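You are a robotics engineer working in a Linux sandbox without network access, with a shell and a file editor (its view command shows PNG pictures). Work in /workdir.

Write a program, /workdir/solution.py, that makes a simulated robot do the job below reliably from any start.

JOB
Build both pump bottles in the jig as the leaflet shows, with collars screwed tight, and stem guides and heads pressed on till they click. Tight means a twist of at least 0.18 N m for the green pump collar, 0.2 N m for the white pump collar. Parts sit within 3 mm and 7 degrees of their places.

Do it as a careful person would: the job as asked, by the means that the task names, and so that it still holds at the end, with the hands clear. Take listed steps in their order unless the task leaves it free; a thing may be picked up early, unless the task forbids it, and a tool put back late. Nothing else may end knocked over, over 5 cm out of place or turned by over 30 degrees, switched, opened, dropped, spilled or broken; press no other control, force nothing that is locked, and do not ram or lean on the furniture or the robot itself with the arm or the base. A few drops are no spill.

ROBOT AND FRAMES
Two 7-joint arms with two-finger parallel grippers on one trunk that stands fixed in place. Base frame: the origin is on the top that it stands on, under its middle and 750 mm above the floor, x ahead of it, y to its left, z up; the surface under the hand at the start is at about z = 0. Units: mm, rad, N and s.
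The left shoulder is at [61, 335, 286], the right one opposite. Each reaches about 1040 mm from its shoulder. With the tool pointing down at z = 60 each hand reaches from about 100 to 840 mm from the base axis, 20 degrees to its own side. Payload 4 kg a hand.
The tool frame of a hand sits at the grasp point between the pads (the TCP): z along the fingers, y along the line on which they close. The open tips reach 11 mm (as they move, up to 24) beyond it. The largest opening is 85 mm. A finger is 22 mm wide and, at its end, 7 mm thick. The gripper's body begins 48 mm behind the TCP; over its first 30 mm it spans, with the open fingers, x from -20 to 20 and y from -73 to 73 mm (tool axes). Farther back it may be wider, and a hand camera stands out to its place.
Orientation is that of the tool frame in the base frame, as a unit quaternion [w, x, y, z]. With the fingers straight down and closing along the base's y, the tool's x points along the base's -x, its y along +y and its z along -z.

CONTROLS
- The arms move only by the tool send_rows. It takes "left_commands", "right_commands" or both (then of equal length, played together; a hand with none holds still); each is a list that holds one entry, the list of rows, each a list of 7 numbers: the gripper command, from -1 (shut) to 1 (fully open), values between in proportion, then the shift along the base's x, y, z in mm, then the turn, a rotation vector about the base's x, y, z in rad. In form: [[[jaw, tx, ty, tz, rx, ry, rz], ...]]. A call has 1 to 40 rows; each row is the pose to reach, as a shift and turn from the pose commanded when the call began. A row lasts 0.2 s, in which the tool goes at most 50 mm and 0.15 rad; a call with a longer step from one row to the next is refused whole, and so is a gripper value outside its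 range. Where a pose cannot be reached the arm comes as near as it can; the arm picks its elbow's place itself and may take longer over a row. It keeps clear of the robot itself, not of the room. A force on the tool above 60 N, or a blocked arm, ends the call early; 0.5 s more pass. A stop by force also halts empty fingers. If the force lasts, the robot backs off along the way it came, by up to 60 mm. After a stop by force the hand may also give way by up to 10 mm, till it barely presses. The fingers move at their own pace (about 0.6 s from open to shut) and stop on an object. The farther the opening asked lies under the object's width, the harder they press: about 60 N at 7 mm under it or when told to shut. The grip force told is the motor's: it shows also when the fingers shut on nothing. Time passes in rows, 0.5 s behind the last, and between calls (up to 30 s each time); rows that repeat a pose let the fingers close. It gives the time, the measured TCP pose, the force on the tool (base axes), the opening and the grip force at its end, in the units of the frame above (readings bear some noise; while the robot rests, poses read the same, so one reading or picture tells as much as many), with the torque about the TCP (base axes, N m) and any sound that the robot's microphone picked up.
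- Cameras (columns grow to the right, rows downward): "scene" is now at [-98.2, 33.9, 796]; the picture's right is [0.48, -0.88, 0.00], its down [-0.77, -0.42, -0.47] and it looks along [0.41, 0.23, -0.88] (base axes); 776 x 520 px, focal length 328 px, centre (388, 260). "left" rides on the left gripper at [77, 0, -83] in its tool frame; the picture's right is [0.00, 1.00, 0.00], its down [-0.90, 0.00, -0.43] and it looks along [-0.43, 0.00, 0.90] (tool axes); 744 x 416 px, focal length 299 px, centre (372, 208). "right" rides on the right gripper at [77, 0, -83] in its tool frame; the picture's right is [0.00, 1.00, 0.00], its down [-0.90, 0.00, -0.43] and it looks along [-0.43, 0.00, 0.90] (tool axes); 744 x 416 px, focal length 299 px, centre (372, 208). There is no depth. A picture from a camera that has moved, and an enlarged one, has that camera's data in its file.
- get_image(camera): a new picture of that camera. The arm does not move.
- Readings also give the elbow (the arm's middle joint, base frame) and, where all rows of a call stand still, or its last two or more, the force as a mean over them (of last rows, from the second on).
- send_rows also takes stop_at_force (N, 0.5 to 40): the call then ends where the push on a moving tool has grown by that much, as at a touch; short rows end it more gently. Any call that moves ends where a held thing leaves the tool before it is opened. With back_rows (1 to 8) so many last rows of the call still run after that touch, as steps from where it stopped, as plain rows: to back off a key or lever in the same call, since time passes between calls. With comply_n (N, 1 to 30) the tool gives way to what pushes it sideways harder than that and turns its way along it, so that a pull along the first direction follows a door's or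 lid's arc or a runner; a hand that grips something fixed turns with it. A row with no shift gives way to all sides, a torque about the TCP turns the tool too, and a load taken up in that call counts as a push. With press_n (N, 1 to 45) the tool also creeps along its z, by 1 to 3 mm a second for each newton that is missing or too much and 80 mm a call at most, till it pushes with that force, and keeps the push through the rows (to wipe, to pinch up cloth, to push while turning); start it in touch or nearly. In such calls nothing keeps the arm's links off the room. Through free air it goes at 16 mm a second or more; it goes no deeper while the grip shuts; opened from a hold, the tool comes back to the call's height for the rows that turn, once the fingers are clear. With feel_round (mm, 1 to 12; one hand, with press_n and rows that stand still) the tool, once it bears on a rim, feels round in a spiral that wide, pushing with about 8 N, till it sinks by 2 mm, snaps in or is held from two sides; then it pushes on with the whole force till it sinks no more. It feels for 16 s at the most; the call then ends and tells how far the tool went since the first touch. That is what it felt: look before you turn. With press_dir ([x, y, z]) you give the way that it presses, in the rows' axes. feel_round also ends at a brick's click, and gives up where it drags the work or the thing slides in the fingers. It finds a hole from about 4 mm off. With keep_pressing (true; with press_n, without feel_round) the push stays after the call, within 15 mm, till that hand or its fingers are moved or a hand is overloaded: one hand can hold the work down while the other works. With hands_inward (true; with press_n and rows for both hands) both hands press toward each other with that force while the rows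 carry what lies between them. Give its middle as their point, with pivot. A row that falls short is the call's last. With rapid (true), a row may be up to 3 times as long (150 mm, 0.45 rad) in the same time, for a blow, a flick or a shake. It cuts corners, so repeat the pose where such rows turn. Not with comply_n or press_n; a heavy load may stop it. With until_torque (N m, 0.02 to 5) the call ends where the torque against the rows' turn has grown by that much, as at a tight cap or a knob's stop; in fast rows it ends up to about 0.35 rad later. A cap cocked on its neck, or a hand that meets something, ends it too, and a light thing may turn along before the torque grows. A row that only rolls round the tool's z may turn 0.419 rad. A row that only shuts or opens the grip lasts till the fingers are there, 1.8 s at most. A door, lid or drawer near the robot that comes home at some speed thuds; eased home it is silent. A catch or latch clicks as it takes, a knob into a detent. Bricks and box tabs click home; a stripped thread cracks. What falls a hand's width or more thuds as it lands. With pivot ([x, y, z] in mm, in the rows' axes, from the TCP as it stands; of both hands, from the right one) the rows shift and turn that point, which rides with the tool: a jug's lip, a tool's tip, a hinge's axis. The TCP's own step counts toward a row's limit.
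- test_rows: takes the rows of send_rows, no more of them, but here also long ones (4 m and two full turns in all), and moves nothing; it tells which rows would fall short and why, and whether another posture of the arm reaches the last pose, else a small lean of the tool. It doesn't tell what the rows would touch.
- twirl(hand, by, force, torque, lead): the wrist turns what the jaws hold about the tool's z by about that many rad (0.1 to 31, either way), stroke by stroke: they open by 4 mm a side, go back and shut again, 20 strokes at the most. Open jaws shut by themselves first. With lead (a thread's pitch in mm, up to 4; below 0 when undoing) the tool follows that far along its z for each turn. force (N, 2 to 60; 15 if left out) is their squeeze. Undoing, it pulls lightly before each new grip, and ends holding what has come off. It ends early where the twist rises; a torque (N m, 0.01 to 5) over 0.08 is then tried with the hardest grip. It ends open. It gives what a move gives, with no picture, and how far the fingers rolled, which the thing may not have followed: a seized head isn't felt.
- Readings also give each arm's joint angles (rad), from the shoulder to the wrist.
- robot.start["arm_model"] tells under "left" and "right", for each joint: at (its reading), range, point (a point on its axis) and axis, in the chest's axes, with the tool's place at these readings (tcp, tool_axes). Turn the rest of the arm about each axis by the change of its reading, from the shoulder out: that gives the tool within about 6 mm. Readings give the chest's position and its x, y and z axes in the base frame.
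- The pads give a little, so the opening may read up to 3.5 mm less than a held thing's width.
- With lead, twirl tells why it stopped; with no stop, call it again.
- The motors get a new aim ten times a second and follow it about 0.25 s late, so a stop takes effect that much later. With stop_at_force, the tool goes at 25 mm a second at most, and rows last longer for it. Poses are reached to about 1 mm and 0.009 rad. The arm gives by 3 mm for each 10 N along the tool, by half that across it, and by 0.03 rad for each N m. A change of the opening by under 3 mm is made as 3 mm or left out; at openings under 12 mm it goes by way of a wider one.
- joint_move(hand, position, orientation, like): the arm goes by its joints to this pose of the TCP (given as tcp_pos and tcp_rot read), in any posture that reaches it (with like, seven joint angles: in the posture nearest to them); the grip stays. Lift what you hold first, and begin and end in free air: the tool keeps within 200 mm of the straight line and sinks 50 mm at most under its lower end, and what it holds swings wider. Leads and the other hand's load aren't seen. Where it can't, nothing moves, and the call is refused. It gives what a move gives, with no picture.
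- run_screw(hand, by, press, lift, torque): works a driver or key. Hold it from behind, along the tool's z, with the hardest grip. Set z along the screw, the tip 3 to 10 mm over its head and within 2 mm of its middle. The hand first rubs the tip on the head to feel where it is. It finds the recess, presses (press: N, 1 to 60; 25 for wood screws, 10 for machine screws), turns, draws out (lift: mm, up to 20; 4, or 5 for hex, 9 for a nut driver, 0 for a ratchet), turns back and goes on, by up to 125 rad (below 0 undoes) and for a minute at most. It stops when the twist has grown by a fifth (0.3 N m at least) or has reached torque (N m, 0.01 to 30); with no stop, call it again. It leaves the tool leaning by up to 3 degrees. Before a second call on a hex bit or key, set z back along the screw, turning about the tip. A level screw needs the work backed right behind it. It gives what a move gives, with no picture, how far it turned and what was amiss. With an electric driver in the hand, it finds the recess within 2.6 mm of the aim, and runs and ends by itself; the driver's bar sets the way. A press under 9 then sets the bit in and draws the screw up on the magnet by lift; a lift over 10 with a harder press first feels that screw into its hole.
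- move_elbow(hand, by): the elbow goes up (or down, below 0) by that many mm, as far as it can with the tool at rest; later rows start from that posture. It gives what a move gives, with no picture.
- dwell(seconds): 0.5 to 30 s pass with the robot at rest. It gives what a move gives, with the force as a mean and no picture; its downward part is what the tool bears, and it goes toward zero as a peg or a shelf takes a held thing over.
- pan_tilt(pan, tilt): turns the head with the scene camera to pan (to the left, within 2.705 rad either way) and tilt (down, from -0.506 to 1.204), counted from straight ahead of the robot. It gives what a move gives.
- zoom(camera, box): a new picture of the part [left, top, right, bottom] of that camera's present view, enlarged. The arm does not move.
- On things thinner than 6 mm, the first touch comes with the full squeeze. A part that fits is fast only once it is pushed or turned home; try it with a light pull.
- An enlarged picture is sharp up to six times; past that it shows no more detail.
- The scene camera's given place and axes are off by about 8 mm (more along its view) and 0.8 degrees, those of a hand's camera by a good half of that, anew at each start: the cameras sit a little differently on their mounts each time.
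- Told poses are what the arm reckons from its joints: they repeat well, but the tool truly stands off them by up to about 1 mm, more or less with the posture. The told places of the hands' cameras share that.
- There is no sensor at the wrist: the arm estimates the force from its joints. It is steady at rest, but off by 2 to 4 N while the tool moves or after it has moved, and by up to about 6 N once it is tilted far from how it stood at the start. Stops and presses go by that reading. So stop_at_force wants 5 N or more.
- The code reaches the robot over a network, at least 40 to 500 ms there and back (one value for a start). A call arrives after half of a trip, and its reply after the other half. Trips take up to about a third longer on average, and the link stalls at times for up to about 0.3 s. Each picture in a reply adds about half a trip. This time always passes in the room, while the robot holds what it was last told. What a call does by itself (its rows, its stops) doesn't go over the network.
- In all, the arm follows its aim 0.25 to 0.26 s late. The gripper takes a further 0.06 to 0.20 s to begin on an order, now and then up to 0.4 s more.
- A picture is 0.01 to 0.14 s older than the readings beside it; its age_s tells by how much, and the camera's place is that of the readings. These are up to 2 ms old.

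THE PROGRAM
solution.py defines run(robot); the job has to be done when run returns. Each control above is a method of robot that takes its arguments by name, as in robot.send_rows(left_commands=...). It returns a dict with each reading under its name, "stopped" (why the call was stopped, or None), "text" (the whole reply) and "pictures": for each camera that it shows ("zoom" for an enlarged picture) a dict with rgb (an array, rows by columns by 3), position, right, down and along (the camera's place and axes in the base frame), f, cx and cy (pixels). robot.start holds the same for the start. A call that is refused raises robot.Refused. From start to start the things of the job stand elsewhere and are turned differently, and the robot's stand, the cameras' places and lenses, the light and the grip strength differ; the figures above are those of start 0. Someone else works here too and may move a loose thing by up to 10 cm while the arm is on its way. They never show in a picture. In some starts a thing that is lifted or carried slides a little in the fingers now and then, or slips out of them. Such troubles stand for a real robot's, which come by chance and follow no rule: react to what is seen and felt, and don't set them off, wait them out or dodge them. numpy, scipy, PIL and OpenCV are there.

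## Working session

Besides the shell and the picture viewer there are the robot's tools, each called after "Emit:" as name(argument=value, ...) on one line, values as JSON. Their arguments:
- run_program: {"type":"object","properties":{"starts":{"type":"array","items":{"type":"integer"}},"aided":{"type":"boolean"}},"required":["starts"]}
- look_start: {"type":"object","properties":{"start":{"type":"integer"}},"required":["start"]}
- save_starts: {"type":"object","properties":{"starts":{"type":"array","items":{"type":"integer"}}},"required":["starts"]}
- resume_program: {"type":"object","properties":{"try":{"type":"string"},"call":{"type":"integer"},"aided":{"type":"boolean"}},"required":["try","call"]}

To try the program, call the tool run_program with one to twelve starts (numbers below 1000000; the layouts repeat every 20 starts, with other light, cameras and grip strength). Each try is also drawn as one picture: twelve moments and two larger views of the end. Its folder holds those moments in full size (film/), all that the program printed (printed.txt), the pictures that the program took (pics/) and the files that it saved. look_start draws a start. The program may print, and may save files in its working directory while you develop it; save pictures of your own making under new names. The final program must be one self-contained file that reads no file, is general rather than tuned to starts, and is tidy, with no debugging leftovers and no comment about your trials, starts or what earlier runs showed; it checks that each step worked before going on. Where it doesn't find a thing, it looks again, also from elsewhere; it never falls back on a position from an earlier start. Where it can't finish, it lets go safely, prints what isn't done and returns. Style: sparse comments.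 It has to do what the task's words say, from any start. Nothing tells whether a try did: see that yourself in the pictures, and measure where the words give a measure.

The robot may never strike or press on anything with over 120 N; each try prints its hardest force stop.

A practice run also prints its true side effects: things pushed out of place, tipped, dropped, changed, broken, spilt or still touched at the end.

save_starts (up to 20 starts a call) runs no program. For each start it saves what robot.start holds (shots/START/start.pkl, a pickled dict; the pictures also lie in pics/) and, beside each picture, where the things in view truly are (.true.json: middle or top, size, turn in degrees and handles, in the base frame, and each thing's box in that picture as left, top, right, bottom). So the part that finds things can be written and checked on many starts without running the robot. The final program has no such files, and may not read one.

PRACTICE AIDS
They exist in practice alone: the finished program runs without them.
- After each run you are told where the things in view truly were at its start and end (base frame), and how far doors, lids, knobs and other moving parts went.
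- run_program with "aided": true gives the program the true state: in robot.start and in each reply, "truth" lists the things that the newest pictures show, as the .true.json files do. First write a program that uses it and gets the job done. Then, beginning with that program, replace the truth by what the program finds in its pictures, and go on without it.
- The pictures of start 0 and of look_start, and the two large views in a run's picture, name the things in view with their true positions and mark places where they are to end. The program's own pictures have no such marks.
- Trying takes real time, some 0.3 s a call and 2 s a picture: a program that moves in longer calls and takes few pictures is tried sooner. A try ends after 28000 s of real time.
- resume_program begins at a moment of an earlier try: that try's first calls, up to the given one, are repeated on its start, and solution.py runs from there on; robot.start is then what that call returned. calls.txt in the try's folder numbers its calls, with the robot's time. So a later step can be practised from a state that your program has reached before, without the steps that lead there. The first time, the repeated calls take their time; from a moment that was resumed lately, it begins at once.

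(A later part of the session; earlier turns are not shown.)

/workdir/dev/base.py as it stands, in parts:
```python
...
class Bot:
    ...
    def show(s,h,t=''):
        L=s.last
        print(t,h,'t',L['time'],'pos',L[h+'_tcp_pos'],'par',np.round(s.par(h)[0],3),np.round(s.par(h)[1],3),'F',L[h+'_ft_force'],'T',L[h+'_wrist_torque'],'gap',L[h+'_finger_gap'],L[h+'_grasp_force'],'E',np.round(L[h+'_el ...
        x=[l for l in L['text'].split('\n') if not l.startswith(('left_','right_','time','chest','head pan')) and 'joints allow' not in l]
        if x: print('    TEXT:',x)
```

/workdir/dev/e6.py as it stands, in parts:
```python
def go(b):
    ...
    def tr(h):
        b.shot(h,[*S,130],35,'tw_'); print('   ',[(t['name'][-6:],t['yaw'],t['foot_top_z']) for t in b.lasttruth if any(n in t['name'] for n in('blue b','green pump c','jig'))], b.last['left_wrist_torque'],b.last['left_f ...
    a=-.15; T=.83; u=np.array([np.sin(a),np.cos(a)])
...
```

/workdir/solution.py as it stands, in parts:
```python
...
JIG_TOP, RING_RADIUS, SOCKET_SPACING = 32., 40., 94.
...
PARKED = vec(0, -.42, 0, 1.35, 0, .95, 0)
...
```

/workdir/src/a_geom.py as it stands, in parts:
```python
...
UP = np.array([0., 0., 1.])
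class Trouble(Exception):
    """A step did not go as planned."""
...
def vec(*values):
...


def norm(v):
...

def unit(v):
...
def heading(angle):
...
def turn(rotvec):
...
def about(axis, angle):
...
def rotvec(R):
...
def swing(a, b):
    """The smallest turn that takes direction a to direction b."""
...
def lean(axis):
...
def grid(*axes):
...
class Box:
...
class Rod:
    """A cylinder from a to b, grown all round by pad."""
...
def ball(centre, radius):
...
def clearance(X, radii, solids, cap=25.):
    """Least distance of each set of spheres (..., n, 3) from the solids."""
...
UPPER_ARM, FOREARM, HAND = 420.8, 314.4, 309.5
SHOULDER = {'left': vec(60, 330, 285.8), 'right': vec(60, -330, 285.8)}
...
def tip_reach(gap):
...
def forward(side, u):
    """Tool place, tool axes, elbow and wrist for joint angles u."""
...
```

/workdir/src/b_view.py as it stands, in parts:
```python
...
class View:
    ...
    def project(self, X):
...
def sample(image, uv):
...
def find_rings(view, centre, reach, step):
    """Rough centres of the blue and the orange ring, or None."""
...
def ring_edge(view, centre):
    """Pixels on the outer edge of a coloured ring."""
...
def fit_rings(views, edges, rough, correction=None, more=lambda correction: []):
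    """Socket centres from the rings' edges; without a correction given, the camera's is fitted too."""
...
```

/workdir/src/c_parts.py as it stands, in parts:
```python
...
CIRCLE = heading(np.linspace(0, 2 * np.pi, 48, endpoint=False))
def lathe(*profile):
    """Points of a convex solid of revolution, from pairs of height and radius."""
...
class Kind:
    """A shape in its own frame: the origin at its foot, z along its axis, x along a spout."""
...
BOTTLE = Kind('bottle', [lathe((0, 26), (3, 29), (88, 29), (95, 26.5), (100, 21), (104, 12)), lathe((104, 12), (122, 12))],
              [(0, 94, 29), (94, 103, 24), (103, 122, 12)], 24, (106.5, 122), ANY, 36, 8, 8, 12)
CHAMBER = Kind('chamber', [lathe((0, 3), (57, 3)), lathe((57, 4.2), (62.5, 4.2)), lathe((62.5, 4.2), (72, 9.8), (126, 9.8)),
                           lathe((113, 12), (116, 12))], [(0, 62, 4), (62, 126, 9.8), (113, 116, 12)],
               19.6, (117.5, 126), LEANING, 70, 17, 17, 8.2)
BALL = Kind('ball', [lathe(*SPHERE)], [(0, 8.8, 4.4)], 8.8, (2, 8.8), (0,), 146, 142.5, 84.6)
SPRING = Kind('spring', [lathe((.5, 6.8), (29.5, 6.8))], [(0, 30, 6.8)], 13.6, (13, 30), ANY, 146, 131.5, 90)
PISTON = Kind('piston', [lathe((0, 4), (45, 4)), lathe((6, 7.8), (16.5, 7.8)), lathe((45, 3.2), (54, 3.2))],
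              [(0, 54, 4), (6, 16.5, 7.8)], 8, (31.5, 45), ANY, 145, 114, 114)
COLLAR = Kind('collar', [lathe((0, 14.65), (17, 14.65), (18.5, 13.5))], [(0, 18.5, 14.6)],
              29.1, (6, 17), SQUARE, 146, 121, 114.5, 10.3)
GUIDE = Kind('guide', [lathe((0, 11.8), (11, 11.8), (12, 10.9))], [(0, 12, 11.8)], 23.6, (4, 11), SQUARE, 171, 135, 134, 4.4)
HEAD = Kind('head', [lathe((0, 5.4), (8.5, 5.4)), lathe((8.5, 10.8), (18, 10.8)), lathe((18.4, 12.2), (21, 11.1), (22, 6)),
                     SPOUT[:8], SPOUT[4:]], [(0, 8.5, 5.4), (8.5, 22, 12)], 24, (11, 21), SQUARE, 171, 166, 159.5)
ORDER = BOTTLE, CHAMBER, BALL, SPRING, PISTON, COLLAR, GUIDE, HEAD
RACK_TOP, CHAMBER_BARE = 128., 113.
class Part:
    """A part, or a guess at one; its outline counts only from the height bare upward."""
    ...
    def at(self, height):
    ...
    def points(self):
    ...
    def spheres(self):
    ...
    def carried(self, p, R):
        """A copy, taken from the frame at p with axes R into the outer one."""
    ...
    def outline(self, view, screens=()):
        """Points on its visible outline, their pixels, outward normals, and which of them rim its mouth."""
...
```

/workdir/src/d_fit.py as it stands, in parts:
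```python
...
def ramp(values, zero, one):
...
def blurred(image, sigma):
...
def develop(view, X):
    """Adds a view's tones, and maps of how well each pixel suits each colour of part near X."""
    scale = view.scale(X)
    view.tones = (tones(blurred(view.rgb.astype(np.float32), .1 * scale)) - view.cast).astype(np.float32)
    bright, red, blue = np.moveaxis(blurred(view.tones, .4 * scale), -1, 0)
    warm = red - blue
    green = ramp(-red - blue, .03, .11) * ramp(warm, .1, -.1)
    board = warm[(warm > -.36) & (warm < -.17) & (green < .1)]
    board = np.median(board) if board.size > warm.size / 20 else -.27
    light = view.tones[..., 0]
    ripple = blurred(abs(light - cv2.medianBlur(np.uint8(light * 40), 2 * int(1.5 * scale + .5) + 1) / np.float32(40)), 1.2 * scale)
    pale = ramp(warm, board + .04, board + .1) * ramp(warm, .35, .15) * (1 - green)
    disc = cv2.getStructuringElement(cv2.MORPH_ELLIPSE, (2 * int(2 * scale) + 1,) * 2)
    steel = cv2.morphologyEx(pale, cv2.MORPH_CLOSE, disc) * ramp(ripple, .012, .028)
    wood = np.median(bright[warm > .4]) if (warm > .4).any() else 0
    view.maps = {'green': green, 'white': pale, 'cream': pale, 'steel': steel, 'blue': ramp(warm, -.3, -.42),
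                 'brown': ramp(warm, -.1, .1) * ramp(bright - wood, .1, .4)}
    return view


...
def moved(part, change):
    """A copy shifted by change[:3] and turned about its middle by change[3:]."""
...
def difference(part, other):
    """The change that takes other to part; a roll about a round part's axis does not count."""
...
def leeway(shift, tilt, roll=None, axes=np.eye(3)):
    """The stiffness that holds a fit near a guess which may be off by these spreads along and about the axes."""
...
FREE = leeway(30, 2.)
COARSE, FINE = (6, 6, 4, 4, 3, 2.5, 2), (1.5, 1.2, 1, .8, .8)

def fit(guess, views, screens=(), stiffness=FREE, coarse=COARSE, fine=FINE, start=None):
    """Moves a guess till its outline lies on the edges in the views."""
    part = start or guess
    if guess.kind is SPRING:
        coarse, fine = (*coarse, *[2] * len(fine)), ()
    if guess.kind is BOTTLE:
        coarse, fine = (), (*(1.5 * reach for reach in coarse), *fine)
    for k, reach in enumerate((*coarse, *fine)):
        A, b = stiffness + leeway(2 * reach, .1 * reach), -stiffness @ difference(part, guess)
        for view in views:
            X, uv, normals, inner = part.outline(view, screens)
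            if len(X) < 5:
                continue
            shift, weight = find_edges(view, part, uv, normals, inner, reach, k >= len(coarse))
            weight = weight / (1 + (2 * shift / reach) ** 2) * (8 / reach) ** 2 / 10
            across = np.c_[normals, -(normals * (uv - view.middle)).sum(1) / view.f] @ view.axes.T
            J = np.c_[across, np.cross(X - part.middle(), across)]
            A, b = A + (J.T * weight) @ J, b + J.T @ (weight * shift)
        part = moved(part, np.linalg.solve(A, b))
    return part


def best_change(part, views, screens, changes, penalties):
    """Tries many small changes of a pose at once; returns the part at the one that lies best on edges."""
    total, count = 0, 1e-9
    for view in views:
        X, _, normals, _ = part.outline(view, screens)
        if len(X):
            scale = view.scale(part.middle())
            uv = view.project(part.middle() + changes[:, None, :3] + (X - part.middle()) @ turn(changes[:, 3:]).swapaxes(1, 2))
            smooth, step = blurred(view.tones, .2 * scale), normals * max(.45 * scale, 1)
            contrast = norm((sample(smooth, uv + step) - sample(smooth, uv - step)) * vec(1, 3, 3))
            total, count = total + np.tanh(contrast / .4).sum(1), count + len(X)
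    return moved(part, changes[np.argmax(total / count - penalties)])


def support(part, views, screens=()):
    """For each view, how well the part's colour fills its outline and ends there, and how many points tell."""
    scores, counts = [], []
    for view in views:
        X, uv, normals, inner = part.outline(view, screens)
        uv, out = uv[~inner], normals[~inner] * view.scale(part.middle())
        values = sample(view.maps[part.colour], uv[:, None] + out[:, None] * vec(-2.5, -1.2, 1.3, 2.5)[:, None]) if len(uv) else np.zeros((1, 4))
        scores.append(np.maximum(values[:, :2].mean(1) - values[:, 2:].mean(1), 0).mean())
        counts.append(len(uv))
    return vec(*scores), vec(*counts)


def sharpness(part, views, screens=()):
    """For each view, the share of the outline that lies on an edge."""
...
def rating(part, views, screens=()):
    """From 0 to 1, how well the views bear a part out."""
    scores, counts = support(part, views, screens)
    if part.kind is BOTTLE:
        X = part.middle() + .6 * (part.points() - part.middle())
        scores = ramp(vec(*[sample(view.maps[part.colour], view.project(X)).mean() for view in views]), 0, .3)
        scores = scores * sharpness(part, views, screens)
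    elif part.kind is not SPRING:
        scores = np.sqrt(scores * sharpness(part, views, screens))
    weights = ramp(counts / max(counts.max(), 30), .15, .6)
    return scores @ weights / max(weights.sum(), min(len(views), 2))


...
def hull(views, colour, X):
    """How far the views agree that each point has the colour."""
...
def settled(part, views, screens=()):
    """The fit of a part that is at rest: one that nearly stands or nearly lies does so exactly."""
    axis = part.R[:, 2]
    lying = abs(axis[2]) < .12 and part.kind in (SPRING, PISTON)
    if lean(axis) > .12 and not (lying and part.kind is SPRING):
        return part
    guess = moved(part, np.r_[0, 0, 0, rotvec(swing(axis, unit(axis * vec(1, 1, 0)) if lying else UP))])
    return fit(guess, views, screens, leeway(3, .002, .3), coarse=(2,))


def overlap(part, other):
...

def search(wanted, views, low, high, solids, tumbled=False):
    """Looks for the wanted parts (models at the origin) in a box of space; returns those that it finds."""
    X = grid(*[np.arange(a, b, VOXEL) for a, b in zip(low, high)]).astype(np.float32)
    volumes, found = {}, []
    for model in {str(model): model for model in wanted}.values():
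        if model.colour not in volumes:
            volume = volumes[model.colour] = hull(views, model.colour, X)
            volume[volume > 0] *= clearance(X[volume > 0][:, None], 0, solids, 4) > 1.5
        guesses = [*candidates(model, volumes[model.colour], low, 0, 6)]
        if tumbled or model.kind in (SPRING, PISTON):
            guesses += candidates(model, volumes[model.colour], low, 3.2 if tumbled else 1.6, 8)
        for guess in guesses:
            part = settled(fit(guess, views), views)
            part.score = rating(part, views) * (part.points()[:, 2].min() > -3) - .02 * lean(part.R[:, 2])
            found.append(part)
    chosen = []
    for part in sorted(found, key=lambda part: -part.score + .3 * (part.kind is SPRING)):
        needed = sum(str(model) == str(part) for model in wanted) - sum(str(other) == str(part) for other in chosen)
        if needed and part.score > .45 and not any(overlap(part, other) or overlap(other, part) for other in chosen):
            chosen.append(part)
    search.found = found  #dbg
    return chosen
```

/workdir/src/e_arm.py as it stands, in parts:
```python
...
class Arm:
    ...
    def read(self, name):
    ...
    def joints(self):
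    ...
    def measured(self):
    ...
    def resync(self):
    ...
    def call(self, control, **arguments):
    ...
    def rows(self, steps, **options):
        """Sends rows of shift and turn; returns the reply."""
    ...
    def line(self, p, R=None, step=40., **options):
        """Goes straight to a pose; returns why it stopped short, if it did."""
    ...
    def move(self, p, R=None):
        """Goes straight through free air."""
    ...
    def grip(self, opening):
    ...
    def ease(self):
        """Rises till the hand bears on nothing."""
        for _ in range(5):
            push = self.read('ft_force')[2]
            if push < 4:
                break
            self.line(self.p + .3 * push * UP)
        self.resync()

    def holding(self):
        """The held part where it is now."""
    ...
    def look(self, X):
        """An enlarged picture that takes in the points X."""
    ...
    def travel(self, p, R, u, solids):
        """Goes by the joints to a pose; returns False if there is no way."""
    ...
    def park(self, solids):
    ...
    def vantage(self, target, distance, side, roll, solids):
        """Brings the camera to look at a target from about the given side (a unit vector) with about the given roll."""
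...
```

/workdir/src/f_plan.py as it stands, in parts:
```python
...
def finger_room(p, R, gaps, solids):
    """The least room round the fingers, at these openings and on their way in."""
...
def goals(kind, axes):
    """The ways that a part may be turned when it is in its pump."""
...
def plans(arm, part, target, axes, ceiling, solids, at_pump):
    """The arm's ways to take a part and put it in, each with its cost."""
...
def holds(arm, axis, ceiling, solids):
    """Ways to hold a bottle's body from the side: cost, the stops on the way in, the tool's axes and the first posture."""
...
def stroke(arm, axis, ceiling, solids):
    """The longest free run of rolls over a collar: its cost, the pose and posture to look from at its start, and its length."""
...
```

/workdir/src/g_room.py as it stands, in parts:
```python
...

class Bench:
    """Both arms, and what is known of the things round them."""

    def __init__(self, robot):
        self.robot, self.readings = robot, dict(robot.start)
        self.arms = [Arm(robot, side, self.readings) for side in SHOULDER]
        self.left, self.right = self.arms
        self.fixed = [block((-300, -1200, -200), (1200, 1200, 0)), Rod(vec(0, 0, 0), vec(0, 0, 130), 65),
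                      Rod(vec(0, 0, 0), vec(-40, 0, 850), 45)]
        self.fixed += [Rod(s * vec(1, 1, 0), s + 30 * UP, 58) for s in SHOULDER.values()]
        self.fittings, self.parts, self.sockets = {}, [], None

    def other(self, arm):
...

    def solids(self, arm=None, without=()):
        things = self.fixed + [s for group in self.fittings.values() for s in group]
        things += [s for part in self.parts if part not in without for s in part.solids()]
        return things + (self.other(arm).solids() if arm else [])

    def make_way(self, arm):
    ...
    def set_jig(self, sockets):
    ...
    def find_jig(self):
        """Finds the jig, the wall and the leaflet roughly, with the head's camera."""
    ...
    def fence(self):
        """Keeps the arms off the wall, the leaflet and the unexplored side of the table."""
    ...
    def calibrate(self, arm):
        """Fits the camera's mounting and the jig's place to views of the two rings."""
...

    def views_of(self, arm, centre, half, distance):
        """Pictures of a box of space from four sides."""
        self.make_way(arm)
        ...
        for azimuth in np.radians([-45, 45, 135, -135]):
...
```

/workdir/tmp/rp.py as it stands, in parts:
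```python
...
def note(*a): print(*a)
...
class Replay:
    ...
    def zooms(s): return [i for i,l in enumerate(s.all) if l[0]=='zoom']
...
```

```bash
cd /workdir && python3 - <<'E'
s=open('src/d_fit.py').read()
a=s.index('def best_change('); b=s.index('def support(')
s=s[:a]+'''def edge_scores(parts, views, screens, changes):
    """For many small changes of the parts' poses at once, how well their outlines lie on edges (0 to 1)."""
    total, count = 0, 1e-9
    for view in views:
        scale = view.scale(parts[0].middle())
        smooth = blurred(view.tones, .2 * scale)
        for part in parts:
            X, _, normals, _ = part.outline(view, screens)
            if len(X):
                uv = view.project(part.middle() + changes[:, None, :3] + (X - part.middle()) @ turn(changes[:, 3:]).swapaxes(1, 2))
                step = normals * max(.4 * scale, 1)
                contrast = norm((sample(smooth, uv + step) - sample(smooth, uv - step)) * vec(1, 3, 3))
                total, count = total + np.tanh(contrast / .3).sum(1), count + len(X)
    return total / count + np.zeros(len(changes))


def level_shift(parts, views, screens, reach):
    """The level shift that lays the parts' outlines best on edges, and how well they lie there."""
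    shift = np.zeros(6)
    for span in (np.arange(-reach, reach + .1, .4), np.linspace(-.4, .4, 9)):
        changes = shift + grid(span, span, *[[0]] * 4).reshape(-1, 6)
        scores = edge_scores(parts, views, screens, changes)
        shift = changes[np.argmax(scores - .004 * norm(changes))]
    return shift[:3], scores.max()


def in_hand(expected, view):
    """Where a held part is; it can only have slid or turned along the pads."""
    R = view.hand[1]
    x, z, pitch = grid(np.arange(-3, 3.1, .5), np.arange(-4, 10.1, .5), np.arange(-10, 11) * .03 * (expected.kind is not BALL)).reshape(-1, 3).T
    changes = np.c_[np.outer(x, R[:, 0]) + np.outer(z, R[:, 2]), np.outer(pitch, R[:, 1])]
    scores = edge_scores([expected], [view], (), changes)
    best = np.argmax(scores - .012 * abs(x) - .008 * abs(z) - .25 * abs(pitch))
    slid = scores[best] > scores[(abs(x) < 1.1) & (abs(z) < 1.1) & (abs(pitch) < .04)].max() + .08
    guess = moved(expected, changes[best] * slid)
    part = fit(guess, [view], (), leeway(vec(1, .4, 1.5) if slid else vec(.3, .3, .3), vec(.004, .04 if slid else .006), .02, R), (), (1.5, 1, .8, .8))
    note('   in hand', slid, np.r_[x[best], z[best], pitch[best]], round(scores[best], 2), difference(part, expected) @ np.kron(np.eye(2), R))  #dbg
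    return part


'''+s[b:]
s=s.replace("""    if guess.kind is SPRING:
        coarse, fine = (*coarse, *[2] * len(fine)), ()
    if guess.kind is BOTTLE:
        coarse, fine = (), (*(1.5 * reach for reach in coarse), *fine)
""","""    if guess.kind is SPRING and coarse:
        coarse, fine = (*coarse, 2, 2, 2), ()
    if guess.kind is BOTTLE:
        coarse, fine = (), (*(1.5 * reach for reach in coarse), *fine)
""")
s=s.replace("def fit(guess, views, screens=(), stiffness=FREE, coarse=COARSE, fine=FINE, start=None):","def fit(guess, views, screens=(), stiffness=FREE, coarse=COARSE, fine=FINE):").replace("part = start or guess","part = guess")
s=s.replace("    if part.kind is BOTTLE:\n        X = part.middle()","    if part.kind in (BOTTLE, BALL):\n        X = part.middle()")
s=s.replace('''def search(wanted, views, low, high, solids, tumbled=False):''','''def search(wanted, views, low, high, solids, screens, tumbled):''')
s=s.replace('''            part = settled(fit(guess, views), views)
            part.score = rating(part, views) *''','''            part = settled(fit(guess, views, screens), views, screens)
            part.score = rating(part, views, screens) *''')
s=s.replace("if lean(axis) > .12 and not (lying and part.kind is SPRING):","if lean(axis) > .12 and not lying and part.kind is not BALL:").replace("abs(axis[2]) < .12 and part.kind in (SPRING, PISTON)","abs(axis[2]) < .12 and part.kind in (SPRING, BOTTLE)")
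open('src/d_fit.py','w').write(s)

s=open('src/c_parts.py').read()
s=s.replace("ORDER = ","SOCKET = Kind('socket', [lathe((0, RING_RADIUS))], [], 0, (), (), 0, JIG_TOP, JIG_TOP)\nORDER = ")
s=s.replace("ANY, 145, 114, 114)","ANY, 145, 114, 114, 2)")
open('src/c_parts.py','w').write(s)

s=open('src/g_room.py').read()
a=s.index('    def views_of(')
s=s[:a]+'''    def follow_jig(self, arm):
        """Looks whether the jig has been moved; what stands in it goes along."""
        self.make_way(arm)
        arm.vantage(self.jig + JIG_TOP * UP, 380, UP, [np.pi / 2, -np.pi / 2], self.solids(arm))
        view = arm.look(self.jig + grid([-200, 200], [-200, 200], [JIG_TOP]).reshape(-1, 3))
        rough = find_rings(view, self.jig, 230, 1.)
        if rough is not None:
            sockets, _, misfit = fit_rings([view], [[ring_edge(view, centre) for centre in rough]], rough, arm.correction)
            note('jig', sockets - self.sockets, misfit)  #dbg
            if misfit < .8 and norm(sockets - self.sockets).max() > 2:
                for pump, shift in zip(self.pumps, sockets - self.sockets):
                    pump.shift(shift)
                self.set_jig(sockets)

    def views_of(self, arm, centre, half):
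        """Pictures of a level patch from four sides."""
        self.make_way(arm)
        corners, views = centre + grid([-half[0], half[0]], [-half[1], half[1]], [0]).reshape(-1, 3), []
        for azimuth in np.radians([-45, 45, 135, -135]):
            arm.vantage(centre, max(2.6 * half[1], 230) + centre[2] / 2, unit(UP + .55 * heading(azimuth)), [0, np.pi], self.solids(arm))
            views.append(develop(arm.look(corners), centre))
        return views

    def find_board(self, views, centre):
        """Finds the parts board by its outline; the balls are looked for on its pedestals."""
        span = np.arange(-250, 250, 1.)
        X = grid(centre[0] + span, centre[1] + span, [BOARD_TOP])[:, :, 0]
        mask = (hull(views, 'not wood', X) > .6) & (clearance(X[..., None, :], 0, self.fittings['jig'] + self.fittings['leaflet']) > 5)
        mask = cv2.morphologyEx(np.uint8(mask), cv2.MORPH_OPEN, cv2.getStructuringElement(cv2.MORPH_ELLIPSE, (81, 81)))
        for contour in cv2.findContours(mask, cv2.RETR_EXTERNAL, cv2.CHAIN_APPROX_NONE)[0]:
            corners = cv2.boxPoints(cv2.minAreaRect(contour))[:, ::-1] + X[0, 0, :2]
            short, long = sorted(np.diff(corners[:3], axis=0), key=norm)
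            note('board', corners.mean(0), norm(long), norm(short), np.degrees(np.arctan(long[1] / long[0])))  #dbg
            if abs(norm(long) - 244) < 12 and abs(norm(short) - 124) < 12:
                middle, axes = vec(*corners.mean(0), 0), about(2, np.arctan(long[1] / long[0]))
                places = {x: [middle + axes @ vec(x, y, 0) for y in (-35, 25)] for x, _, _ in PEGS}
                self.fittings['parts board'] = [Box(middle, axes, (122, 62, BOARD_TOP))]
                self.fittings['pegs'] = [Rod(foot, foot + top * UP, radius) for x, radius, top in PEGS for foot in places[x]]
                self.pedestals = [foot + BALL_FOOT * UP for foot in places[PEGS[0][0]]]
                return

    def find_rack(self, chambers):
        if len(chambers) == 2 and abs(norm(chambers[0].foot - chambers[1].foot) - 70) < 4:
            along = unit((chambers[0].foot - chambers[1].foot) * vec(1, 1, 0))
            middle = (chambers[0].foot + chambers[1].foot) / 2 * vec(1, 1, 0)
            axes = np.stack([np.cross(along, UP), along, UP], 1)
            self.fittings['rack'] = [Box(middle + (RACK_TOP - 3) * UP, axes, (30, 70, 3))]
            self.fittings['rack posts'] = [Box(middle + axes @ vec(0, y, 62), axes, (28, 6, 62)) for y in (-62, 62)]

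    def screens(self, without=()):
        boxes = [box for name in ('jig', 'rack') for box in self.fittings.get(name, ())]
        return boxes + [box for part in self.known() if part not in without for box in part.screens()]

    def missing(self):
        """Models of the parts whose place is not known."""
        models = [pump.model(kind) for pump in self.pumps for kind in ORDER]
        for part in self.known() + [arm.held for arm in self.arms if arm.held]:
            models.remove(next(model for model in models if str(model) == str(part)))
        return models

    def survey(self, centre, half, kinds, tumbled=False):
        """Looks over a patch of the table afresh, for the given kinds and for what was there before."""
        tall = tumbled or BOTTLE in kinds or CHAMBER in kinds
        arm = self.left if centre[1] > self.jig[1] - 60 else self.right
        views = self.views_of(arm, vec(*centre[:2], 70 if tall else 15), half)
        low, high = vec(*centre[:2] - half - 45, 1), vec(*centre[:2] + half + 45, 200 if tumbled else 146 if tall else 64)
        stale = [part for part in self.loose if (abs(part.middle() - centre)[:2] < half).all()
                 and (tall or part.kind not in (BOTTLE, CHAMBER))]
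        self.loose = [part for part in self.loose if part not in stale]
        kinds = {*kinds, *(part.kind for part in stale)}
        if BALL in kinds:
            self.find_board(views, centre)
            for foot in self.pedestals:
                part = fit(Part(BALL, 'steel', foot), views, (), leeway(vec(2, 2, .7), .001), (), (2.5, 2, *FINE))
                note('ball', part.foot, part.foot - foot, rating(part, views))  #dbg
                if rating(part, views) > .3 and any(model.kind is BALL for model in self.missing()) and not any(overlap(part, other) for other in self.loose):
                    self.loose.append(part)
        for group in ([CHAMBER], [kind for kind in ORDER if kind is not CHAMBER and (tumbled or kind is not BALL)]):
            wanted = [model for model in self.missing() if model.kind in kinds and model.kind in group]
            solids = self.fixed + [solid for name in ('jig', 'wall', 'leaflet') for solid in self.fittings[name]]
            solids += [solid for part in self.known() for solid in part.solids()]
            screens = self.screens() if self.fittings.get('rack posts') else self.fittings['jig']
            found = search(wanted, views, low, high, solids, screens, tumbled) if wanted else []
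            self.loose += found
            self.find_rack([part for part in found if part.kind is CHAMBER])
            for part in found: note('found', part, part.foot, part.R[:, 2], round(part.score, 2))  #dbg

    def explore(self):
        self.find_jig()
        self.calibrate(self.right)
        self.pumps = [Pump(glass, trim, socket) for (glass, trim), socket in zip(COLOURS, self.sockets)]
        self.survey(self.jig + SMALL_PARTS, PATCH, ORDER[2:])
        self.calibrate(self.left)
        self.survey(self.jig + TALL_PARTS, PATCH, ORDER[:2])
'''
s=s.replace('''class Bench:
''','''COLOURS = ('blue', 'green'), ('brown', 'white')
SMALL_PARTS, TALL_PARTS, PATCH = vec(70, -195, 0), vec(60, 175, 0), vec(150, 125)
BOARD_TOP, BALL_FOOT = 6., 13.1
PEGS = (-100, 5.5, 14), (-60, 4.2, 19), (-20, 8, 19), (100, 4, 19)


class Pump:
    """A socket of the jig and what has been put into it."""

    def __init__(self, glass, trim, socket):
        self.glass, self.trim = glass, trim
        self.parts = {SOCKET: Part(SOCKET, glass, socket.copy())}
        self.axis = socket[:2].copy()

    def model(self, kind):
        colours = {BOTTLE: self.glass, CHAMBER: 'cream', PISTON: 'cream', BALL: 'steel', SPRING: 'steel'}
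        return Part(kind, colours.get(kind, self.trim), bare=CHAMBER_BARE * (kind is CHAMBER))

    def shift(self, shift):
        self.axis = self.axis + shift[:2]
        for part in self.parts.values():
            part.foot = part.foot + shift


class Bench:
''')
s=s.replace("self.fittings, self.parts, self.sockets = {}, [], None","self.fittings, self.loose, self.pumps, self.pedestals = {}, [], [], []")
s=s.replace('''    def solids(self, arm=None, without=()):''','''    def known(self):
        return self.loose + [part for pump in self.pumps for part in pump.parts.values() if part.kind is not SOCKET]

    def ceiling(self):
        """The height over which things are carried."""
        return max([141] + [part.points()[:, 2].max() for part in self.known()]) + 18

    def solids(self, arm=None, without=()):''')
s=s.replace("for part in self.parts if part not in without","for part in self.known() if part not in without")
open('src/g_room.py','w').write(s)
s=open('src/d_fit.py').read()
s=s.replace("'brown': ramp(warm, -.1, .1) * ramp(bright - wood, .1, .4)}","'brown': ramp(warm, -.1, .1) * ramp(bright - wood, .1, .4), 'not wood': ramp(warm, .35, .05)}")
open('src/d_fit.py','w').write(s)
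E
cat > src/h_job.py <<'E'
# ---------------------------------------------------------------- the job

LANDMARKS = {BOTTLE: [SOCKET], CHAMBER: [BOTTLE], BALL: [CHAMBER], SPRING: [CHAMBER], PISTON: [CHAMBER],
             COLLAR: [CHAMBER, PISTON], GUIDE: [PISTON, COLLAR], HEAD: [PISTON, GUIDE]}
BARE = {CHAMBER: CHAMBER_BARE, PISTON: 32.}
NUDGES = [vec(0, 0, 0)] + [reach * heading(k * np.pi / 2 + reach) for reach in (.9, 1.8) for k in (0, 2, 1, 3)]


class Job(Bench):

    def go(self, arm, p, R, u):
        if not arm.travel(p, R, u, self.solids(arm)):
            raise Trouble(f'the {arm.side} arm finds no free way')

    def study(self, arm, parts, margin):
        X = np.concatenate([part.points() for part in parts])
        return develop(arm.look(np.concatenate([X + margin * way for way in CIRCLE[::12]])), parts[0].middle())

    def choose(self, kind, pump):
        """The cheapest way to take a suitable part and put it into the pump."""
        for patch in self.patches(kind):
            suitable = [part for part in self.loose if str(part) == str(pump.model(kind))]
            options = [(cost + .6 * (abs(self.other(arm).joints() - PARKED)[:6].max() > .2), plan, part)
                       for part in suitable for arm in self.arms
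                       for cost, plan in plans(arm, part, pump.axis, self.jig_axes, self.ceiling(), self.solids(None, [part]),
                                               self.solids(None, [part, *pump.parts.values()]))]
            if options:
                note('plan', min(options, key=lambda option: option[0])[0])  #dbg
                return min(options, key=lambda option: option[0])[1:]
            if patch is not None:
                self.survey(*patch)
        raise Trouble(f'no {pump.model(kind)} can be found and reached')

    def patches(self, kind):
        """Where to look for a part that is not where it was."""
        usual = self.jig + (TALL_PARTS if kind in (BOTTLE, CHAMBER) else SMALL_PARTS)
        centres = [self.last_seen.get(kind, usual), usual, self.jig + vec(30, 0, 0), usual + vec(-130, 0, 0), usual + vec(130, 0, 0)]
        return [(centre, PATCH, [kind], kind in self.dropped) for centre in centres] + [None]

    def take(self, plan, part):
        arm, kind = plan.arm, part.kind
        self.make_way(arm)
        arm.grip(plan.opening)
        self.go(arm, *plan.pick)
        self.loose.remove(part)
        self.last_seen[kind] = part.middle()
        views = [self.study(arm, [part], 20)]
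        p, R = part.foot + part.R @ plan.grip[0], part.R @ plan.grip[1]
        arm.move(p - HOVER * R[:, 2], R)
        views.append(self.study(arm, [part], 12))
        screens = self.screens()
        if kind is BALL:
            seen = moved(part, np.r_[level_shift([part], views, screens, 3)[0], 0, 0, 0])
            seen = fit(seen, views, screens, leeway(vec(1, 1, .4), .001), ())
        else:
            seen = settled(fit(part, views, screens), views, screens)
        change = difference(seen, part)
        note('take', part, arm.side, 'slant %.2f' % lean(-plan.grip[1][:, 2]), plan.opening, seen.foot, seen.R[:, 2], change, round(rating(seen, views, screens), 2))  #dbg
        if rating(seen, views, screens) < .3:
            raise Trouble(f'the {part} is not where it was')
        self.loose.append(seen)
        p, R = seen.foot + seen.R @ plan.grip[0], seen.R @ plan.grip[1]
        if norm(change[:3]) > 6 or norm(change[3:]) > .3 or finger_room(p[None], R[None], [plan.opening], self.solids(None, [seen])) < -1:
            raise Trouble(f'the {part} has to be taken another way')
        arm.move(p - 32 * R[:, 2], R)
        arm.resync()
        if arm.line(p, R, 3., stop_at_force=7) and norm(arm.p - p) > 2:
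            raise Trouble(f'the fingers met something on their way to the {part}')
        note('   at', (arm.measured()[0] - p) @ R, rotvec(R.T @ arm.measured()[1]) * 100)  #dbg
        arm.grip(0)
        self.loose.remove(seen)
        p, R = arm.measured()
        held = seen.carried(-R.T @ p, R.T)
        held = moved(held, np.r_[0, -held.at(kind.holds[0])[1], 0, rotvec(swing(held.R[:, 2], unit(held.R[:, 2] * vec(1, 0, 1))))])
        arm.held, arm.origin = held, (seen, plan.pick)
        note('   gap', arm.gap)  #dbg
        arm.holding()
        arm.line(arm.p + 25 * UP, step=6.)
        self.dropped.add(kind)
        arm.move(arm.p + (self.ceiling() - arm.holding().points()[:, 2].min()) * UP)
        arm.holding()

    def sight(self, arm, pump, kinds):
        """Measures where the pump's axis is and how the part sits in the hand."""
        marks = [pump.parts[kind] for kind in kinds]
        held = [arm.holding()] if arm.held else []
        view = self.study(arm, marks + held, 7)
        if held:
            p, R = view.hand
            held = [in_hand(arm.held.carried(p, R), view)]
            arm.held = held[0].carried(-R.T @ p, R.T)
        screens = [box for part in held for box in part.screens()] + self.screens(pump.parts.values())
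        shift, score = level_shift(marks, [view], screens, 5)
        note('   sight', shift, round(score, 2), pump.axis + shift[:2])  #dbg
        if score < .3:
            raise Trouble(f'the {marks[0]} is not where it was put')
        pump.shift(shift)

    def pose_for(self, arm, foot):
        """The tool's pose that sets the held part upright with its foot there."""
        R = swing(arm.R @ arm.held.R[:, 2], UP) @ arm.R
        if arm.held.kind is HEAD:
            R = goals(HEAD, self.jig_axes)[0] @ arm.held.R.T
        return foot - R @ arm.held.foot, R

    def feel_in(self, arm, pump, nudge):
        """Lowers the held part into the pump; returns whether it got down to its rest."""
        kind, axis = arm.held.kind, vec(*pump.axis, 0) + nudge
        arm.move(*self.pose_for(arm, axis + kind.entry * UP))
        arm.resync()
        arm.move(*self.pose_for(arm, axis + kind.entry * UP))
        note('   over', arm.holding().foot - axis, arm.holding().R[:, 2] * 100)  #dbg
        rest = kind.rest - (0 if kind in (BALL, SPRING) else 2.5)
        stopped = arm.line(arm.p + (rest - kind.entry) * UP, step=1.2, stop_at_force=7)
        foot = arm.holding().foot
        note('   felt', foot - axis, bool(stopped), arm.read('ft_force'))  #dbg
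        return foot[2] < kind.rest + 2.5

    def press(self, arm, pump):
        """Presses the held part on, harder and harder, till it clicks."""
        kind, aim = arm.held.kind, arm.read('tcp_pos')
        outward, last = unit((aim - SHOULDER[arm.side]) * vec(1, 1, 0)), 4
        for force in (10, 17, 24, 31, 38, 45, 45):
            back = (aim - arm.read('tcp_pos')) * vec(1, 1, 0) - .06 * (force - last) * outward
            reply = arm.rows(np.outer(np.minimum(np.arange(1, 9) / 4, 1), np.r_[back, 0, 0, 0]), press_n=force,
                             press_dir=[0, 0, -1], keep_pressing=True)
            last = force
            note('   press', force, arm.holding().foot - vec(*pump.axis, 0), arm.read('ft_force'))  #dbg
            if any(sound in reply['text'] for sound in ('snap', 'click')):
                return
        raise Trouble(f'the {arm.held} does not click')

    def put_in(self, plan, pump):
        arm, kind = plan.arm, plan.arm.held.kind
        self.go(arm, *plan.place)
        for k, nudge in enumerate([NUDGES[0], *NUDGES]):
            if k < 2:
                self.sight(arm, pump, LANDMARKS[kind])
                p, R = self.pose_for(arm, vec(*pump.axis, self.ceiling() - 10))
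                arm.move(p, R)
            if self.feel_in(arm, pump, nudge):
                break
            arm.move(arm.p + 3 * UP)
            if not k:
                arm.move(p, R)
                arm.move(*plan.place[:2])
        else:
            raise Trouble(f'the {arm.held} does not go in')
        if kind in (GUIDE, HEAD):
            self.press(arm, pump)
        arm.ease()
        part = arm.holding()
        arm.grip(kind.width + 10)
        arm.held = None
        self.check(arm, pump, part, plan)

    def check(self, arm, pump, part, plan):
        """Looks from two sides whether a part that was let go sits where it should."""
        kind = part.kind
        part.foot, part.bare = vec(*pump.axis, kind.rest if kind is COLLAR else kind.seat), BARE.get(kind, 0.)
        part.R = swing(part.R[:, 2], UP) @ part.R
        mark = pump.parts[CHAMBER] if kind in (BALL, SPRING) else part
        self.last_seen[kind] = part.middle()
        arm.move(arm.p + (max(self.ceiling(), part.at(kind.height)[2] + 18) + 30 - arm.p[2]) * UP)
        views = [self.study(arm, [mark], 8)]
        arm.move(*plan.place[:2])
        views.append(self.study(arm, [mark], 8))
        screens = self.screens(pump.parts.values())
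        seen = moved(mark, np.r_[level_shift([mark], views, screens, 3)[0], 0, 0, 0])
        seen = fit(seen, views, screens, leeway(2, .03, .1), ())
        change, sharp = difference(seen, mark), sharpness(seen, views, screens)
        note('   check', part, change, sharp)  #dbg
        if sharp.mean() < .3 or abs(change[2]) > 3 or lean(seen.R[:, 2]) > .1:
            raise Trouble(f'the {part} does not sit in its place')
        pump.parts[kind] = part
        pump.shift(change[:3] * vec(1, 1, 0))
        self.dropped.discard(kind)

    def plan_screwing(self, pump):
        """Which hand holds the bottle and how, and the other hand's stroke."""
        options, own = [], list(pump.parts.values())
        solids = self.solids(None, own)
        for holder in self.arms:
            for cost, stops, R, u in holds(holder, pump.axis, self.ceiling(), solids):
                elbow = forward(holder.side, u)[2]
                X, radii = holder.spheres(stops[-1], R, elbow, stops[-1] - HAND * R[:, 2], 60)
                more, first, length = stroke(self.other(holder), pump.axis, self.ceiling(), solids + [ball(x, r) for x, r in zip(X, radii)])
                options.append((cost + more, holder, (stops, R, u), first, length))
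        best = min(options, key=lambda option: option[0], default=[np.inf])
        if best[0] > 99:
            raise Trouble(f'the {pump.glass} bottle cannot be held')
        note('screw plan', best[0], best[1].side, best[2][1][:, 2], best[4])  #dbg
        return best[1:]

    def twist(self, arm):
        """The mean torque on a still hand against a clockwise turn."""
        readings = []
        for _ in range(3):
            arm.call('dwell', seconds=.5)
            readings.append(arm.read('wrist_torque')[2])
        note('   twists', readings, self.other(arm).read('wrist_torque'))  #dbg
        return np.mean(readings)

    def screw(self, pump):
        """Screws a collar tight with one hand while the other holds the bottle."""
        holder, (stops, R, u), first, length = self.plan_screwing(pump)
        arm, collar = self.other(holder), pump.parts[COLLAR]
        self.make_way(holder)
        holder.grip(85)
        self.go(holder, stops[0], R, u)
        before = pump.axis
        self.sight(holder, pump, [PISTON, COLLAR])
        stops = stops + vec(*pump.axis - before, 0)
        holder.move(stops[1])
        if holder.line(stops[2], step=5., stop_at_force=7):
            raise Trouble(f'the hand met something on its way to the {pump.glass} bottle')
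        holder.grip(53)
        note('   hold', holder.gap, holder.read('grasp_force'), holder.read('ft_force'))  #dbg
        arm.grip(COLLAR_GAP)
        self.go(arm, *first)
        self.sight(arm, pump, [PISTON, COLLAR])
        R, lead = first[1], 4 / (2 * np.pi)
        above = COLLAR.holds[0] + 1 + tip_reach(COLLAR.width)
        arm.move(vec(*pump.axis, self.ceiling() + 8), R)
        turned = 0
        while turned < 24:
            arm.line(vec(*pump.axis, collar.foot[2] + above), R, 8.)
            arm.grip(COLLAR.width - 3.5)
            count = int(np.ceil(length / .2))
            start, height = arm.measured()[1], arm.read('tcp_pos')[2]
            reply = arm.rows(np.outer(np.arange(1, count + 1) / count, [0, 0, -lead * length, 0, 0, -length]), press_n=7, until_torque=.3)
            rolled = -rotvec(arm.measured()[1] @ start.T)[2]
            turned += rolled
            collar.foot[2] = max(collar.foot[2] + min(arm.read('tcp_pos')[2] - height, 0), COLLAR.seat)
            note('   stroke', round(rolled, 2), round(turned, 2), arm.read('tcp_pos'), round(arm.read('tcp_pos')[2] - height, 1), arm.gap, arm.read('grasp_force'), arm.read('ft_force'), arm.read('wrist_torque'), holder.read('wrist_torque'), reply['stopped'])  #dbg
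            tight = reply['stopped'] and turned > 6
            if tight:
                arm.rows(np.outer(np.arange(1, 6) / 5, [0, 0, 0, 0, 0, -.15]))
                twist = self.twist(arm)
            arm.ease()
            arm.grip(COLLAR_GAP)
            if tight and twist - self.twist(arm) > .3:
                break
        else:
            raise Trouble(f'the {collar} does not get tight')
        collar.foot[2] = COLLAR.seat
        arm.move(vec(*arm.p[:2], self.ceiling() + 30))
        holder.grip(85)
        self.make_way(holder)
        holder.move(stops[1])
        holder.move(stops[0])

    def build(self):
        self.last_seen, self.dropped = {}, set()
        self.explore()
        for kind in ORDER:
            for pump in self.pumps:
                plan, part = self.choose(kind, pump)
                self.take(plan, part)
                self.put_in(plan, pump)
                if kind is COLLAR:
                    self.screw(pump)
        for arm in self.arms:
            arm.park(self.solids(arm))


def run(robot):
    Job(robot).build()
E
cat tmp/sim.py
```

```text
"""kinematic dry run of dev/s1 on the saved starts (no pictures)"""
from tmp.rp import *
import tmp.rp as m
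class Dry:
    class Refused(Exception): pass
    def __init__(s,i):
        s.start=pickle.load(open(f'shots/{i}/start.pkl','rb')); s.log=[]; s.t=0; s.n=0; s.s=dict(s.start)
    def joint_move(s,hand,position,orientation,like):
        u=vec(*like)*JOINT_SIGNS[hand]; s.t+=1+2*abs(vec(*like)-s.s[hand+'_joint angles']).max(); s.n+=1
        r={hand+'_tcp_pos':position,hand+'_tcp_rot':orientation,hand+'_joint angles':like,hand+'_elbow':forward(hand,u)[2],'stopped':None}; s.s.update(r); return r
if __name__=='__main__':
  m.note=lambda *a:None
  for i in range(20):
    r=Dry(i); b=Bench(r); b.find_jig(); o=[]
    try:
      for arm,c,d in ((b.right,vec(50,-195,15),290),(b.left,vec(50,185,80),330)):
        b.make_way(arm); roll=np.pi/2 if arm is b.left else -np.pi/2
        for way,shift in ((1,-115),(1,55),(-1,55),(-1,-115)):
            arm.vantage(b.jig+vec(0,shift,32),235,UP,[way*roll],b.solids(arm)); C=arm.R@arm.mount; o.append('%d/%d'%(np.degrees(np.arctan2(C[1,0],C[0,0])),np.degrees(lean(-C[:,2]))))
        o.append('|')
        for az in np.radians([-45,45,135,-135]):
            arm.vantage(b.jig+c,d,unit(UP+.55*heading(az)),[0,np.pi],b.solids(arm)); e=arm.p+arm.R@CAMERA_PLACE-b.jig-c; o.append('(%d,%d)'%tuple(e[:2]))
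    except Trouble as e: o.append(str(e))
    print(i,r.n,int(r.t),' '.join(o))
```

```bash
cd /workdir && cat > tmp/dry.py <<'E'
from tmp.rp import *
import tmp.rp as m
from tmp.sim import Dry
def scene(s,quiet=True):
    r=Replay(f'023_start{s}'); z=r.zooms(); r.view(z[0])
    d=Dry(s%20); d.start=r.start; d.s=dict(r.start); j=Job(d); j.find_jig(); j.set_jig(r.sockets); j.fence()
    j.pumps=[Pump(g,t,k) for (g,t),k in zip(COLOURS,j.sockets)]; j.last_seen={}; j.dropped=set()
    j.views_of=lambda arm,c,h:[develop(r.view(i),c) for i in (z[4:8] if arm is j.right else z[12:16])]
    j.survey(j.jig+SMALL_PARTS,PATCH,ORDER[2:]); j.survey(j.jig+TALL_PARTS,PATCH,ORDER[:2])
    j.patches=lambda k:[None]
    return j
if __name__=='__main__':
  for s in map(int,sys.argv[1:]):
    L=[]; m.note=lambda *a:L.append(a)
    t=time.time(); j=scene(s); o=[]
    print(s,[a[1:] for a in L if a[0]=='board'],[(a[2].round(1),round(a[3],2)) for a in L if a[0]=='ball'],[str(p) for p in j.missing()],list(j.fittings)[-2:],round(time.time()-t))
    t=time.time()
    for kind in ORDER:
        for pump in j.pumps:
            try:
                plan,part=j.choose(kind,pump); a=plan.arm; j.make_way(a); n=a.robot.n
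                j.go(a,*plan.pick); j.loose.remove(part)
                o.append(f"{kind.name[:2]}{a.side[0].upper()} {L[-1][1]:.1f} s{lean(-plan.grip[1][:,2]):.1f}"+('n' if plan.opening<kind.width+10 else ''))
                j.go(a,*plan.place)
                if a.robot.n-n>2: o[-1]+=f' +{a.robot.n-n-2}'
                pump.parts[kind]=Part(kind,part.colour,vec(*pump.axis,kind.seat),goals(kind,j.jig_axes)[0])
                if kind is COLLAR:
                    h,(st,R,u),first,length=j.plan_screwing(pump); o.append(f"HOLD{h.side[0]} {L[-1][1]:.1f} {-R[:,2].round(1)} len{length:.1f}")
            except Trouble as e: o.append('!!'+str(e))
    print('   ',' | '.join(o),round(time.time()-t))
E
python3 -m tmp.dry 100 121 143 105 106 > tmp/o1.txt 2>&1 & python3 -m tmp.dry 128 150 111 132 117 > tmp/o2.txt 2>&1; wait; cat tmp/o1.txt tmp/o2.txt | sed 's/np.float64//g; s/array//g'
```

```text
100 [(([246.88,  69.37]), (244.8819562701328), (124.7948189904889), (2.426331962374123))] [(([0.1, 0. , 0.3]), (0.57)), (([0.1, 0.3, 0.2]), (0.6))] [] ['pegs', 'rack posts'] 19
    boR 2.2 s0.3 | boL 2.2 s0.3 | chR 2.9 s0.5 | chR 3.1 s0.5 | baR 2.5 s0.0 | baR 1.9 s0.0 | spR 1.5 s0.3 | spR 0.2 s0.0 | piR 1.4 s0.3 | piR 0.2 s0.0 | coR 2.1 s0.2 | !!the blue bottle cannot be held | coR 0.3 s0.0 | !!the brown bottle cannot be held | guR 2.9 s0.2 | guR 2.1 s0.2 | heR 2.2 s0.2 | heR 0.3 s0.0 38
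121 [(([339.42,  61.49]), (244.0), (127.0), (0.0))] [(([-0. ,  1.5, -0. ]), (0.19)), (([ 0.7,  1.4, -0.5]), (0.26))] ['ball', 'ball'] ['pegs', 'rack posts'] 20
    boL 1.2 s0.0 | boL 0.4 s0.0 | chL 1.0 s0.0 | chL 0.9 s0.0 | !!no ball can be found and reached | !!no ball can be found and reached | spL 0.3 s0.0 | !!no spring can be found and reached | piL 0.3 s0.0 | piL 0.2 s0.0 | coL 0.7 s0.0 | !!the blue bottle cannot be held | coL 0.2 s0.0 | HOLDl 2.3 [-0.3 -0.8  0.5] len1.0 | guL 1.6 s0.2 | guL 1.4 s0.2 | heL 1.0 s0.0 | heL 1.0 s0.0 22
143 [(([301.89, 110.28]), (243.9999542236328), (126.00000000000092), (-0.0))] [(([0.6, 0.6, 0.3]), (0.22)), (([ 0.5,  0.5, -0.2]), (0.37))] ['ball'] ['pegs', 'rack posts'] 17
    boL 1.7 s0.3 | boL 2.8 s0.0 | chL 3.1 s0.0 | chL 2.0 s0.0 | baR 3.4 s0.0 | !!no ball can be found and reached | spR 1.0 s0.3 | !!no spring can be found and reached | piR 1.0 s0.3 | piR 0.2 s0.0 | coR 1.0 s0.2 | !!the blue bottle cannot be held | coR 0.2 s0.0 | HOLDl 2.3 [-0.3 -0.8  0.5] len1.0 | guR 1.6 s0.2 | guR 2.4 s0.2 | heL 2.2 s0.0 | heL 1.3 s0.0 22
105 [(([294.41, -30.78]), (244.53495692251965), (124.03837833720834), (-3.7722848246703102))] [(([-0.1,  1.1,  0.2]), (0.2)), (([ 0.1,  0.3, -0.4]), (0.32))] ['ball'] ['pegs', 'rack posts'] 17
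    boR 2.8 s0.8 | boR 1.5 s0.5 | chR 1.6 s0.3 | chL 1.4 s0.0 | baL 2.5 s0.0 | !!no ball can be found and reached | spL 0.2 s0.0 | spL 0.2 s0.0 | piL 0.3 s0.0 | piL 0.1 s0.0 | coL 0.8 s0.0 | !!the blue bottle cannot be held | coL 0.4 s0.0 | HOLDr 2.6 [ 0.5 -0.6  0.5] len1.0 | guL 1.3 s0.0 | guL 1.0 s0.0 | heL 0.9 s0.0 | heL 0.5 s0.0 26
106 [(([352.52,  59.41]), (242.9999542236328), (125.0), (0.0))] [(([-0. ,  0.4, -0.1]), (0.7)), (([-0.2,  0.2, -0.5]), (0.66))] [] ['pegs', 'rack posts'] 19
    boR 2.2 s0.5 | boL 1.0 s0.0 | chL 0.9 s0.0 | chL 0.8 s0.0 | baL 2.2 s0.0 | baR 2.9 s0.0 | spR 0.2 s0.0 | spR 5.5 s1.1 | piR 0.3 s0.0 | !!no piston can be found and reached | coR 1.1 s0.2 | !!the blue bottle cannot be held | coR 0.2 s0.0 | HOLDl 2.3 [-0.3 -0.8  0.5] len1.0 | guR 0.9 s0.0 | guR 0.9 s0.0 | heR 0.4 s0.0 | heR 0.3 s0.0 11
128 [(([351.45,  61.84]), (244.0), (128.0), (-0.0))] [(([ 0.2, -1.4, -0.5]), (0.58)), (([ 0.3, -1.3, -0.6]), (0.51))] [] ['pegs', 'rack posts'] 16
    boR 2.2 s0.5 | boL 1.5 s0.3 | chL 1.0 s0.0 | chL 0.9 s0.0 | baL 2.2 s0.0 | baR 2.8 s0.0 | spR 0.2 s0.0 | !!no spring can be found and reached | piR 0.3 s0.0 | !!no piston can be found and reached | coR 0.8 s0.2 | !!the blue bottle cannot be held | coL 1.2 s0.0 | HOLDl 2.3 [-0.3 -0.8  0.5] len1.0 | guL 1.1 s0.0 | guL 1.2 s0.2 | heL 1.2 s0.0 | heL 0.7 s0.0 23
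150 [(([352.61, 109.46]), (243.0), (127.0), (0.0))] [(([ 0.2,  0.5, -0.7]), (0.51)), (([ 0. ,  0.9, -0.8]), (0.49))] [] ['pegs', 'rack posts'] 19
    boL 1.1 s0.0 | boL 0.5 s0.0 | chL 1.1 s0.0 | chL 1.0 s0.0 | baL 3.0 s0.0 | baR 2.9 s0.0 | spR 0.9 s0.3 | !!no spring can be found and reached | piR 0.9 s0.3 | !!no piston can be found and reached | coL 1.1 s0.0 | !!the blue bottle cannot be held | coL 0.6 s0.0 | HOLDl 2.5 [-0.3 -0.8  0.5] len1.2 | guL 1.1 s0.0 | guL 1.4 s0.2 | heL 0.7 s0.0 | !!no white head can be found and reached 18
111 [(([351.88,  60.32]), (244.71060257716772), (129.33732928797448), (-0.9710200541960579))] [(([ 0. , -0.7,  0.4]), (0.31)), (([-0.6, -1.2, -0.1]), (0.43))] [] ['pegs', 'rack posts'] 19
    boL 1.5 s0.0 | boL 0.4 s0.0 | chL 1.0 s0.0 | chL 0.9 s0.0 | baL 1.9 s0.0 | baR 2.6 s0.0 | spR 0.2 s0.0 | spL 4.7 s1.1 | piL 0.3 s0.0 | piL 0.3 s0.0 | coL 1.8 s0.0 | !!the blue bottle cannot be held | !!no white collar can be found and reached | guL 1.9 s0.2 | guL 1.4 s0.2 | heL 0.6 s0.0 | heL 0.5 s0.0 17
132 [(([252.95,  59.47]), (243.48965457430558), (125.26761255442688), (0.6585375651049209))] [(([-0.4,  1.5,  0.4]), (0.24)), (([ 0.1,  1.1, -0.1]), (0.42))] ['ball'] ['pegs', 'rack posts'] 18
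    boR 2.7 s0.5 | !!the left arm finds no free way | chR 2.5 s0.5 | chR 2.4 s0.5 | baR 2.6 s0.0 | !!no ball can be found and reached | spR 1.3 s0.3 | !!no spring can be found and reached | piR 1.3 s0.3 | piR 0.2 s0.0 | coR 2.2 s0.2 | !!the blue bottle cannot be held | coR 0.2 s0.0 | !!the brown bottle cannot be held | guR 3.1 s0.2 +1 | guR 0.7 s0.0 | !!no green head can be found and reached | heR 0.5 s0.0 25
117 [(([351.79,  60.99]), (244.0), (128.0), (0.0))] [(([ 0.5, -1.3, -0.4]), (0.47)), (([ 0.5, -0.9, -0.3]), (0.53))] [] ['pegs', 'rack posts'] 19
    boL 1.4 s0.0 | boL 0.4 s0.0 | chL 0.9 s0.0 | chL 0.8 s0.0 | baL 2.3 s0.0 | baR 2.7 s0.0 | spR 0.2 s0.0 | spR 0.3 s0.0 | piR 0.2 s0.0 | piR 0.2 s0.0 | coR 0.4 s0.0 | !!the blue bottle cannot be held | coR 1.8 s0.2 | HOLDl 2.3 [-0.3 -0.8  0.5] len1.0 | guR 1.1 s0.0 | guR 0.9 s0.0 | heR 0.4 s0.0 | heR 0.3 s0.0 24
```

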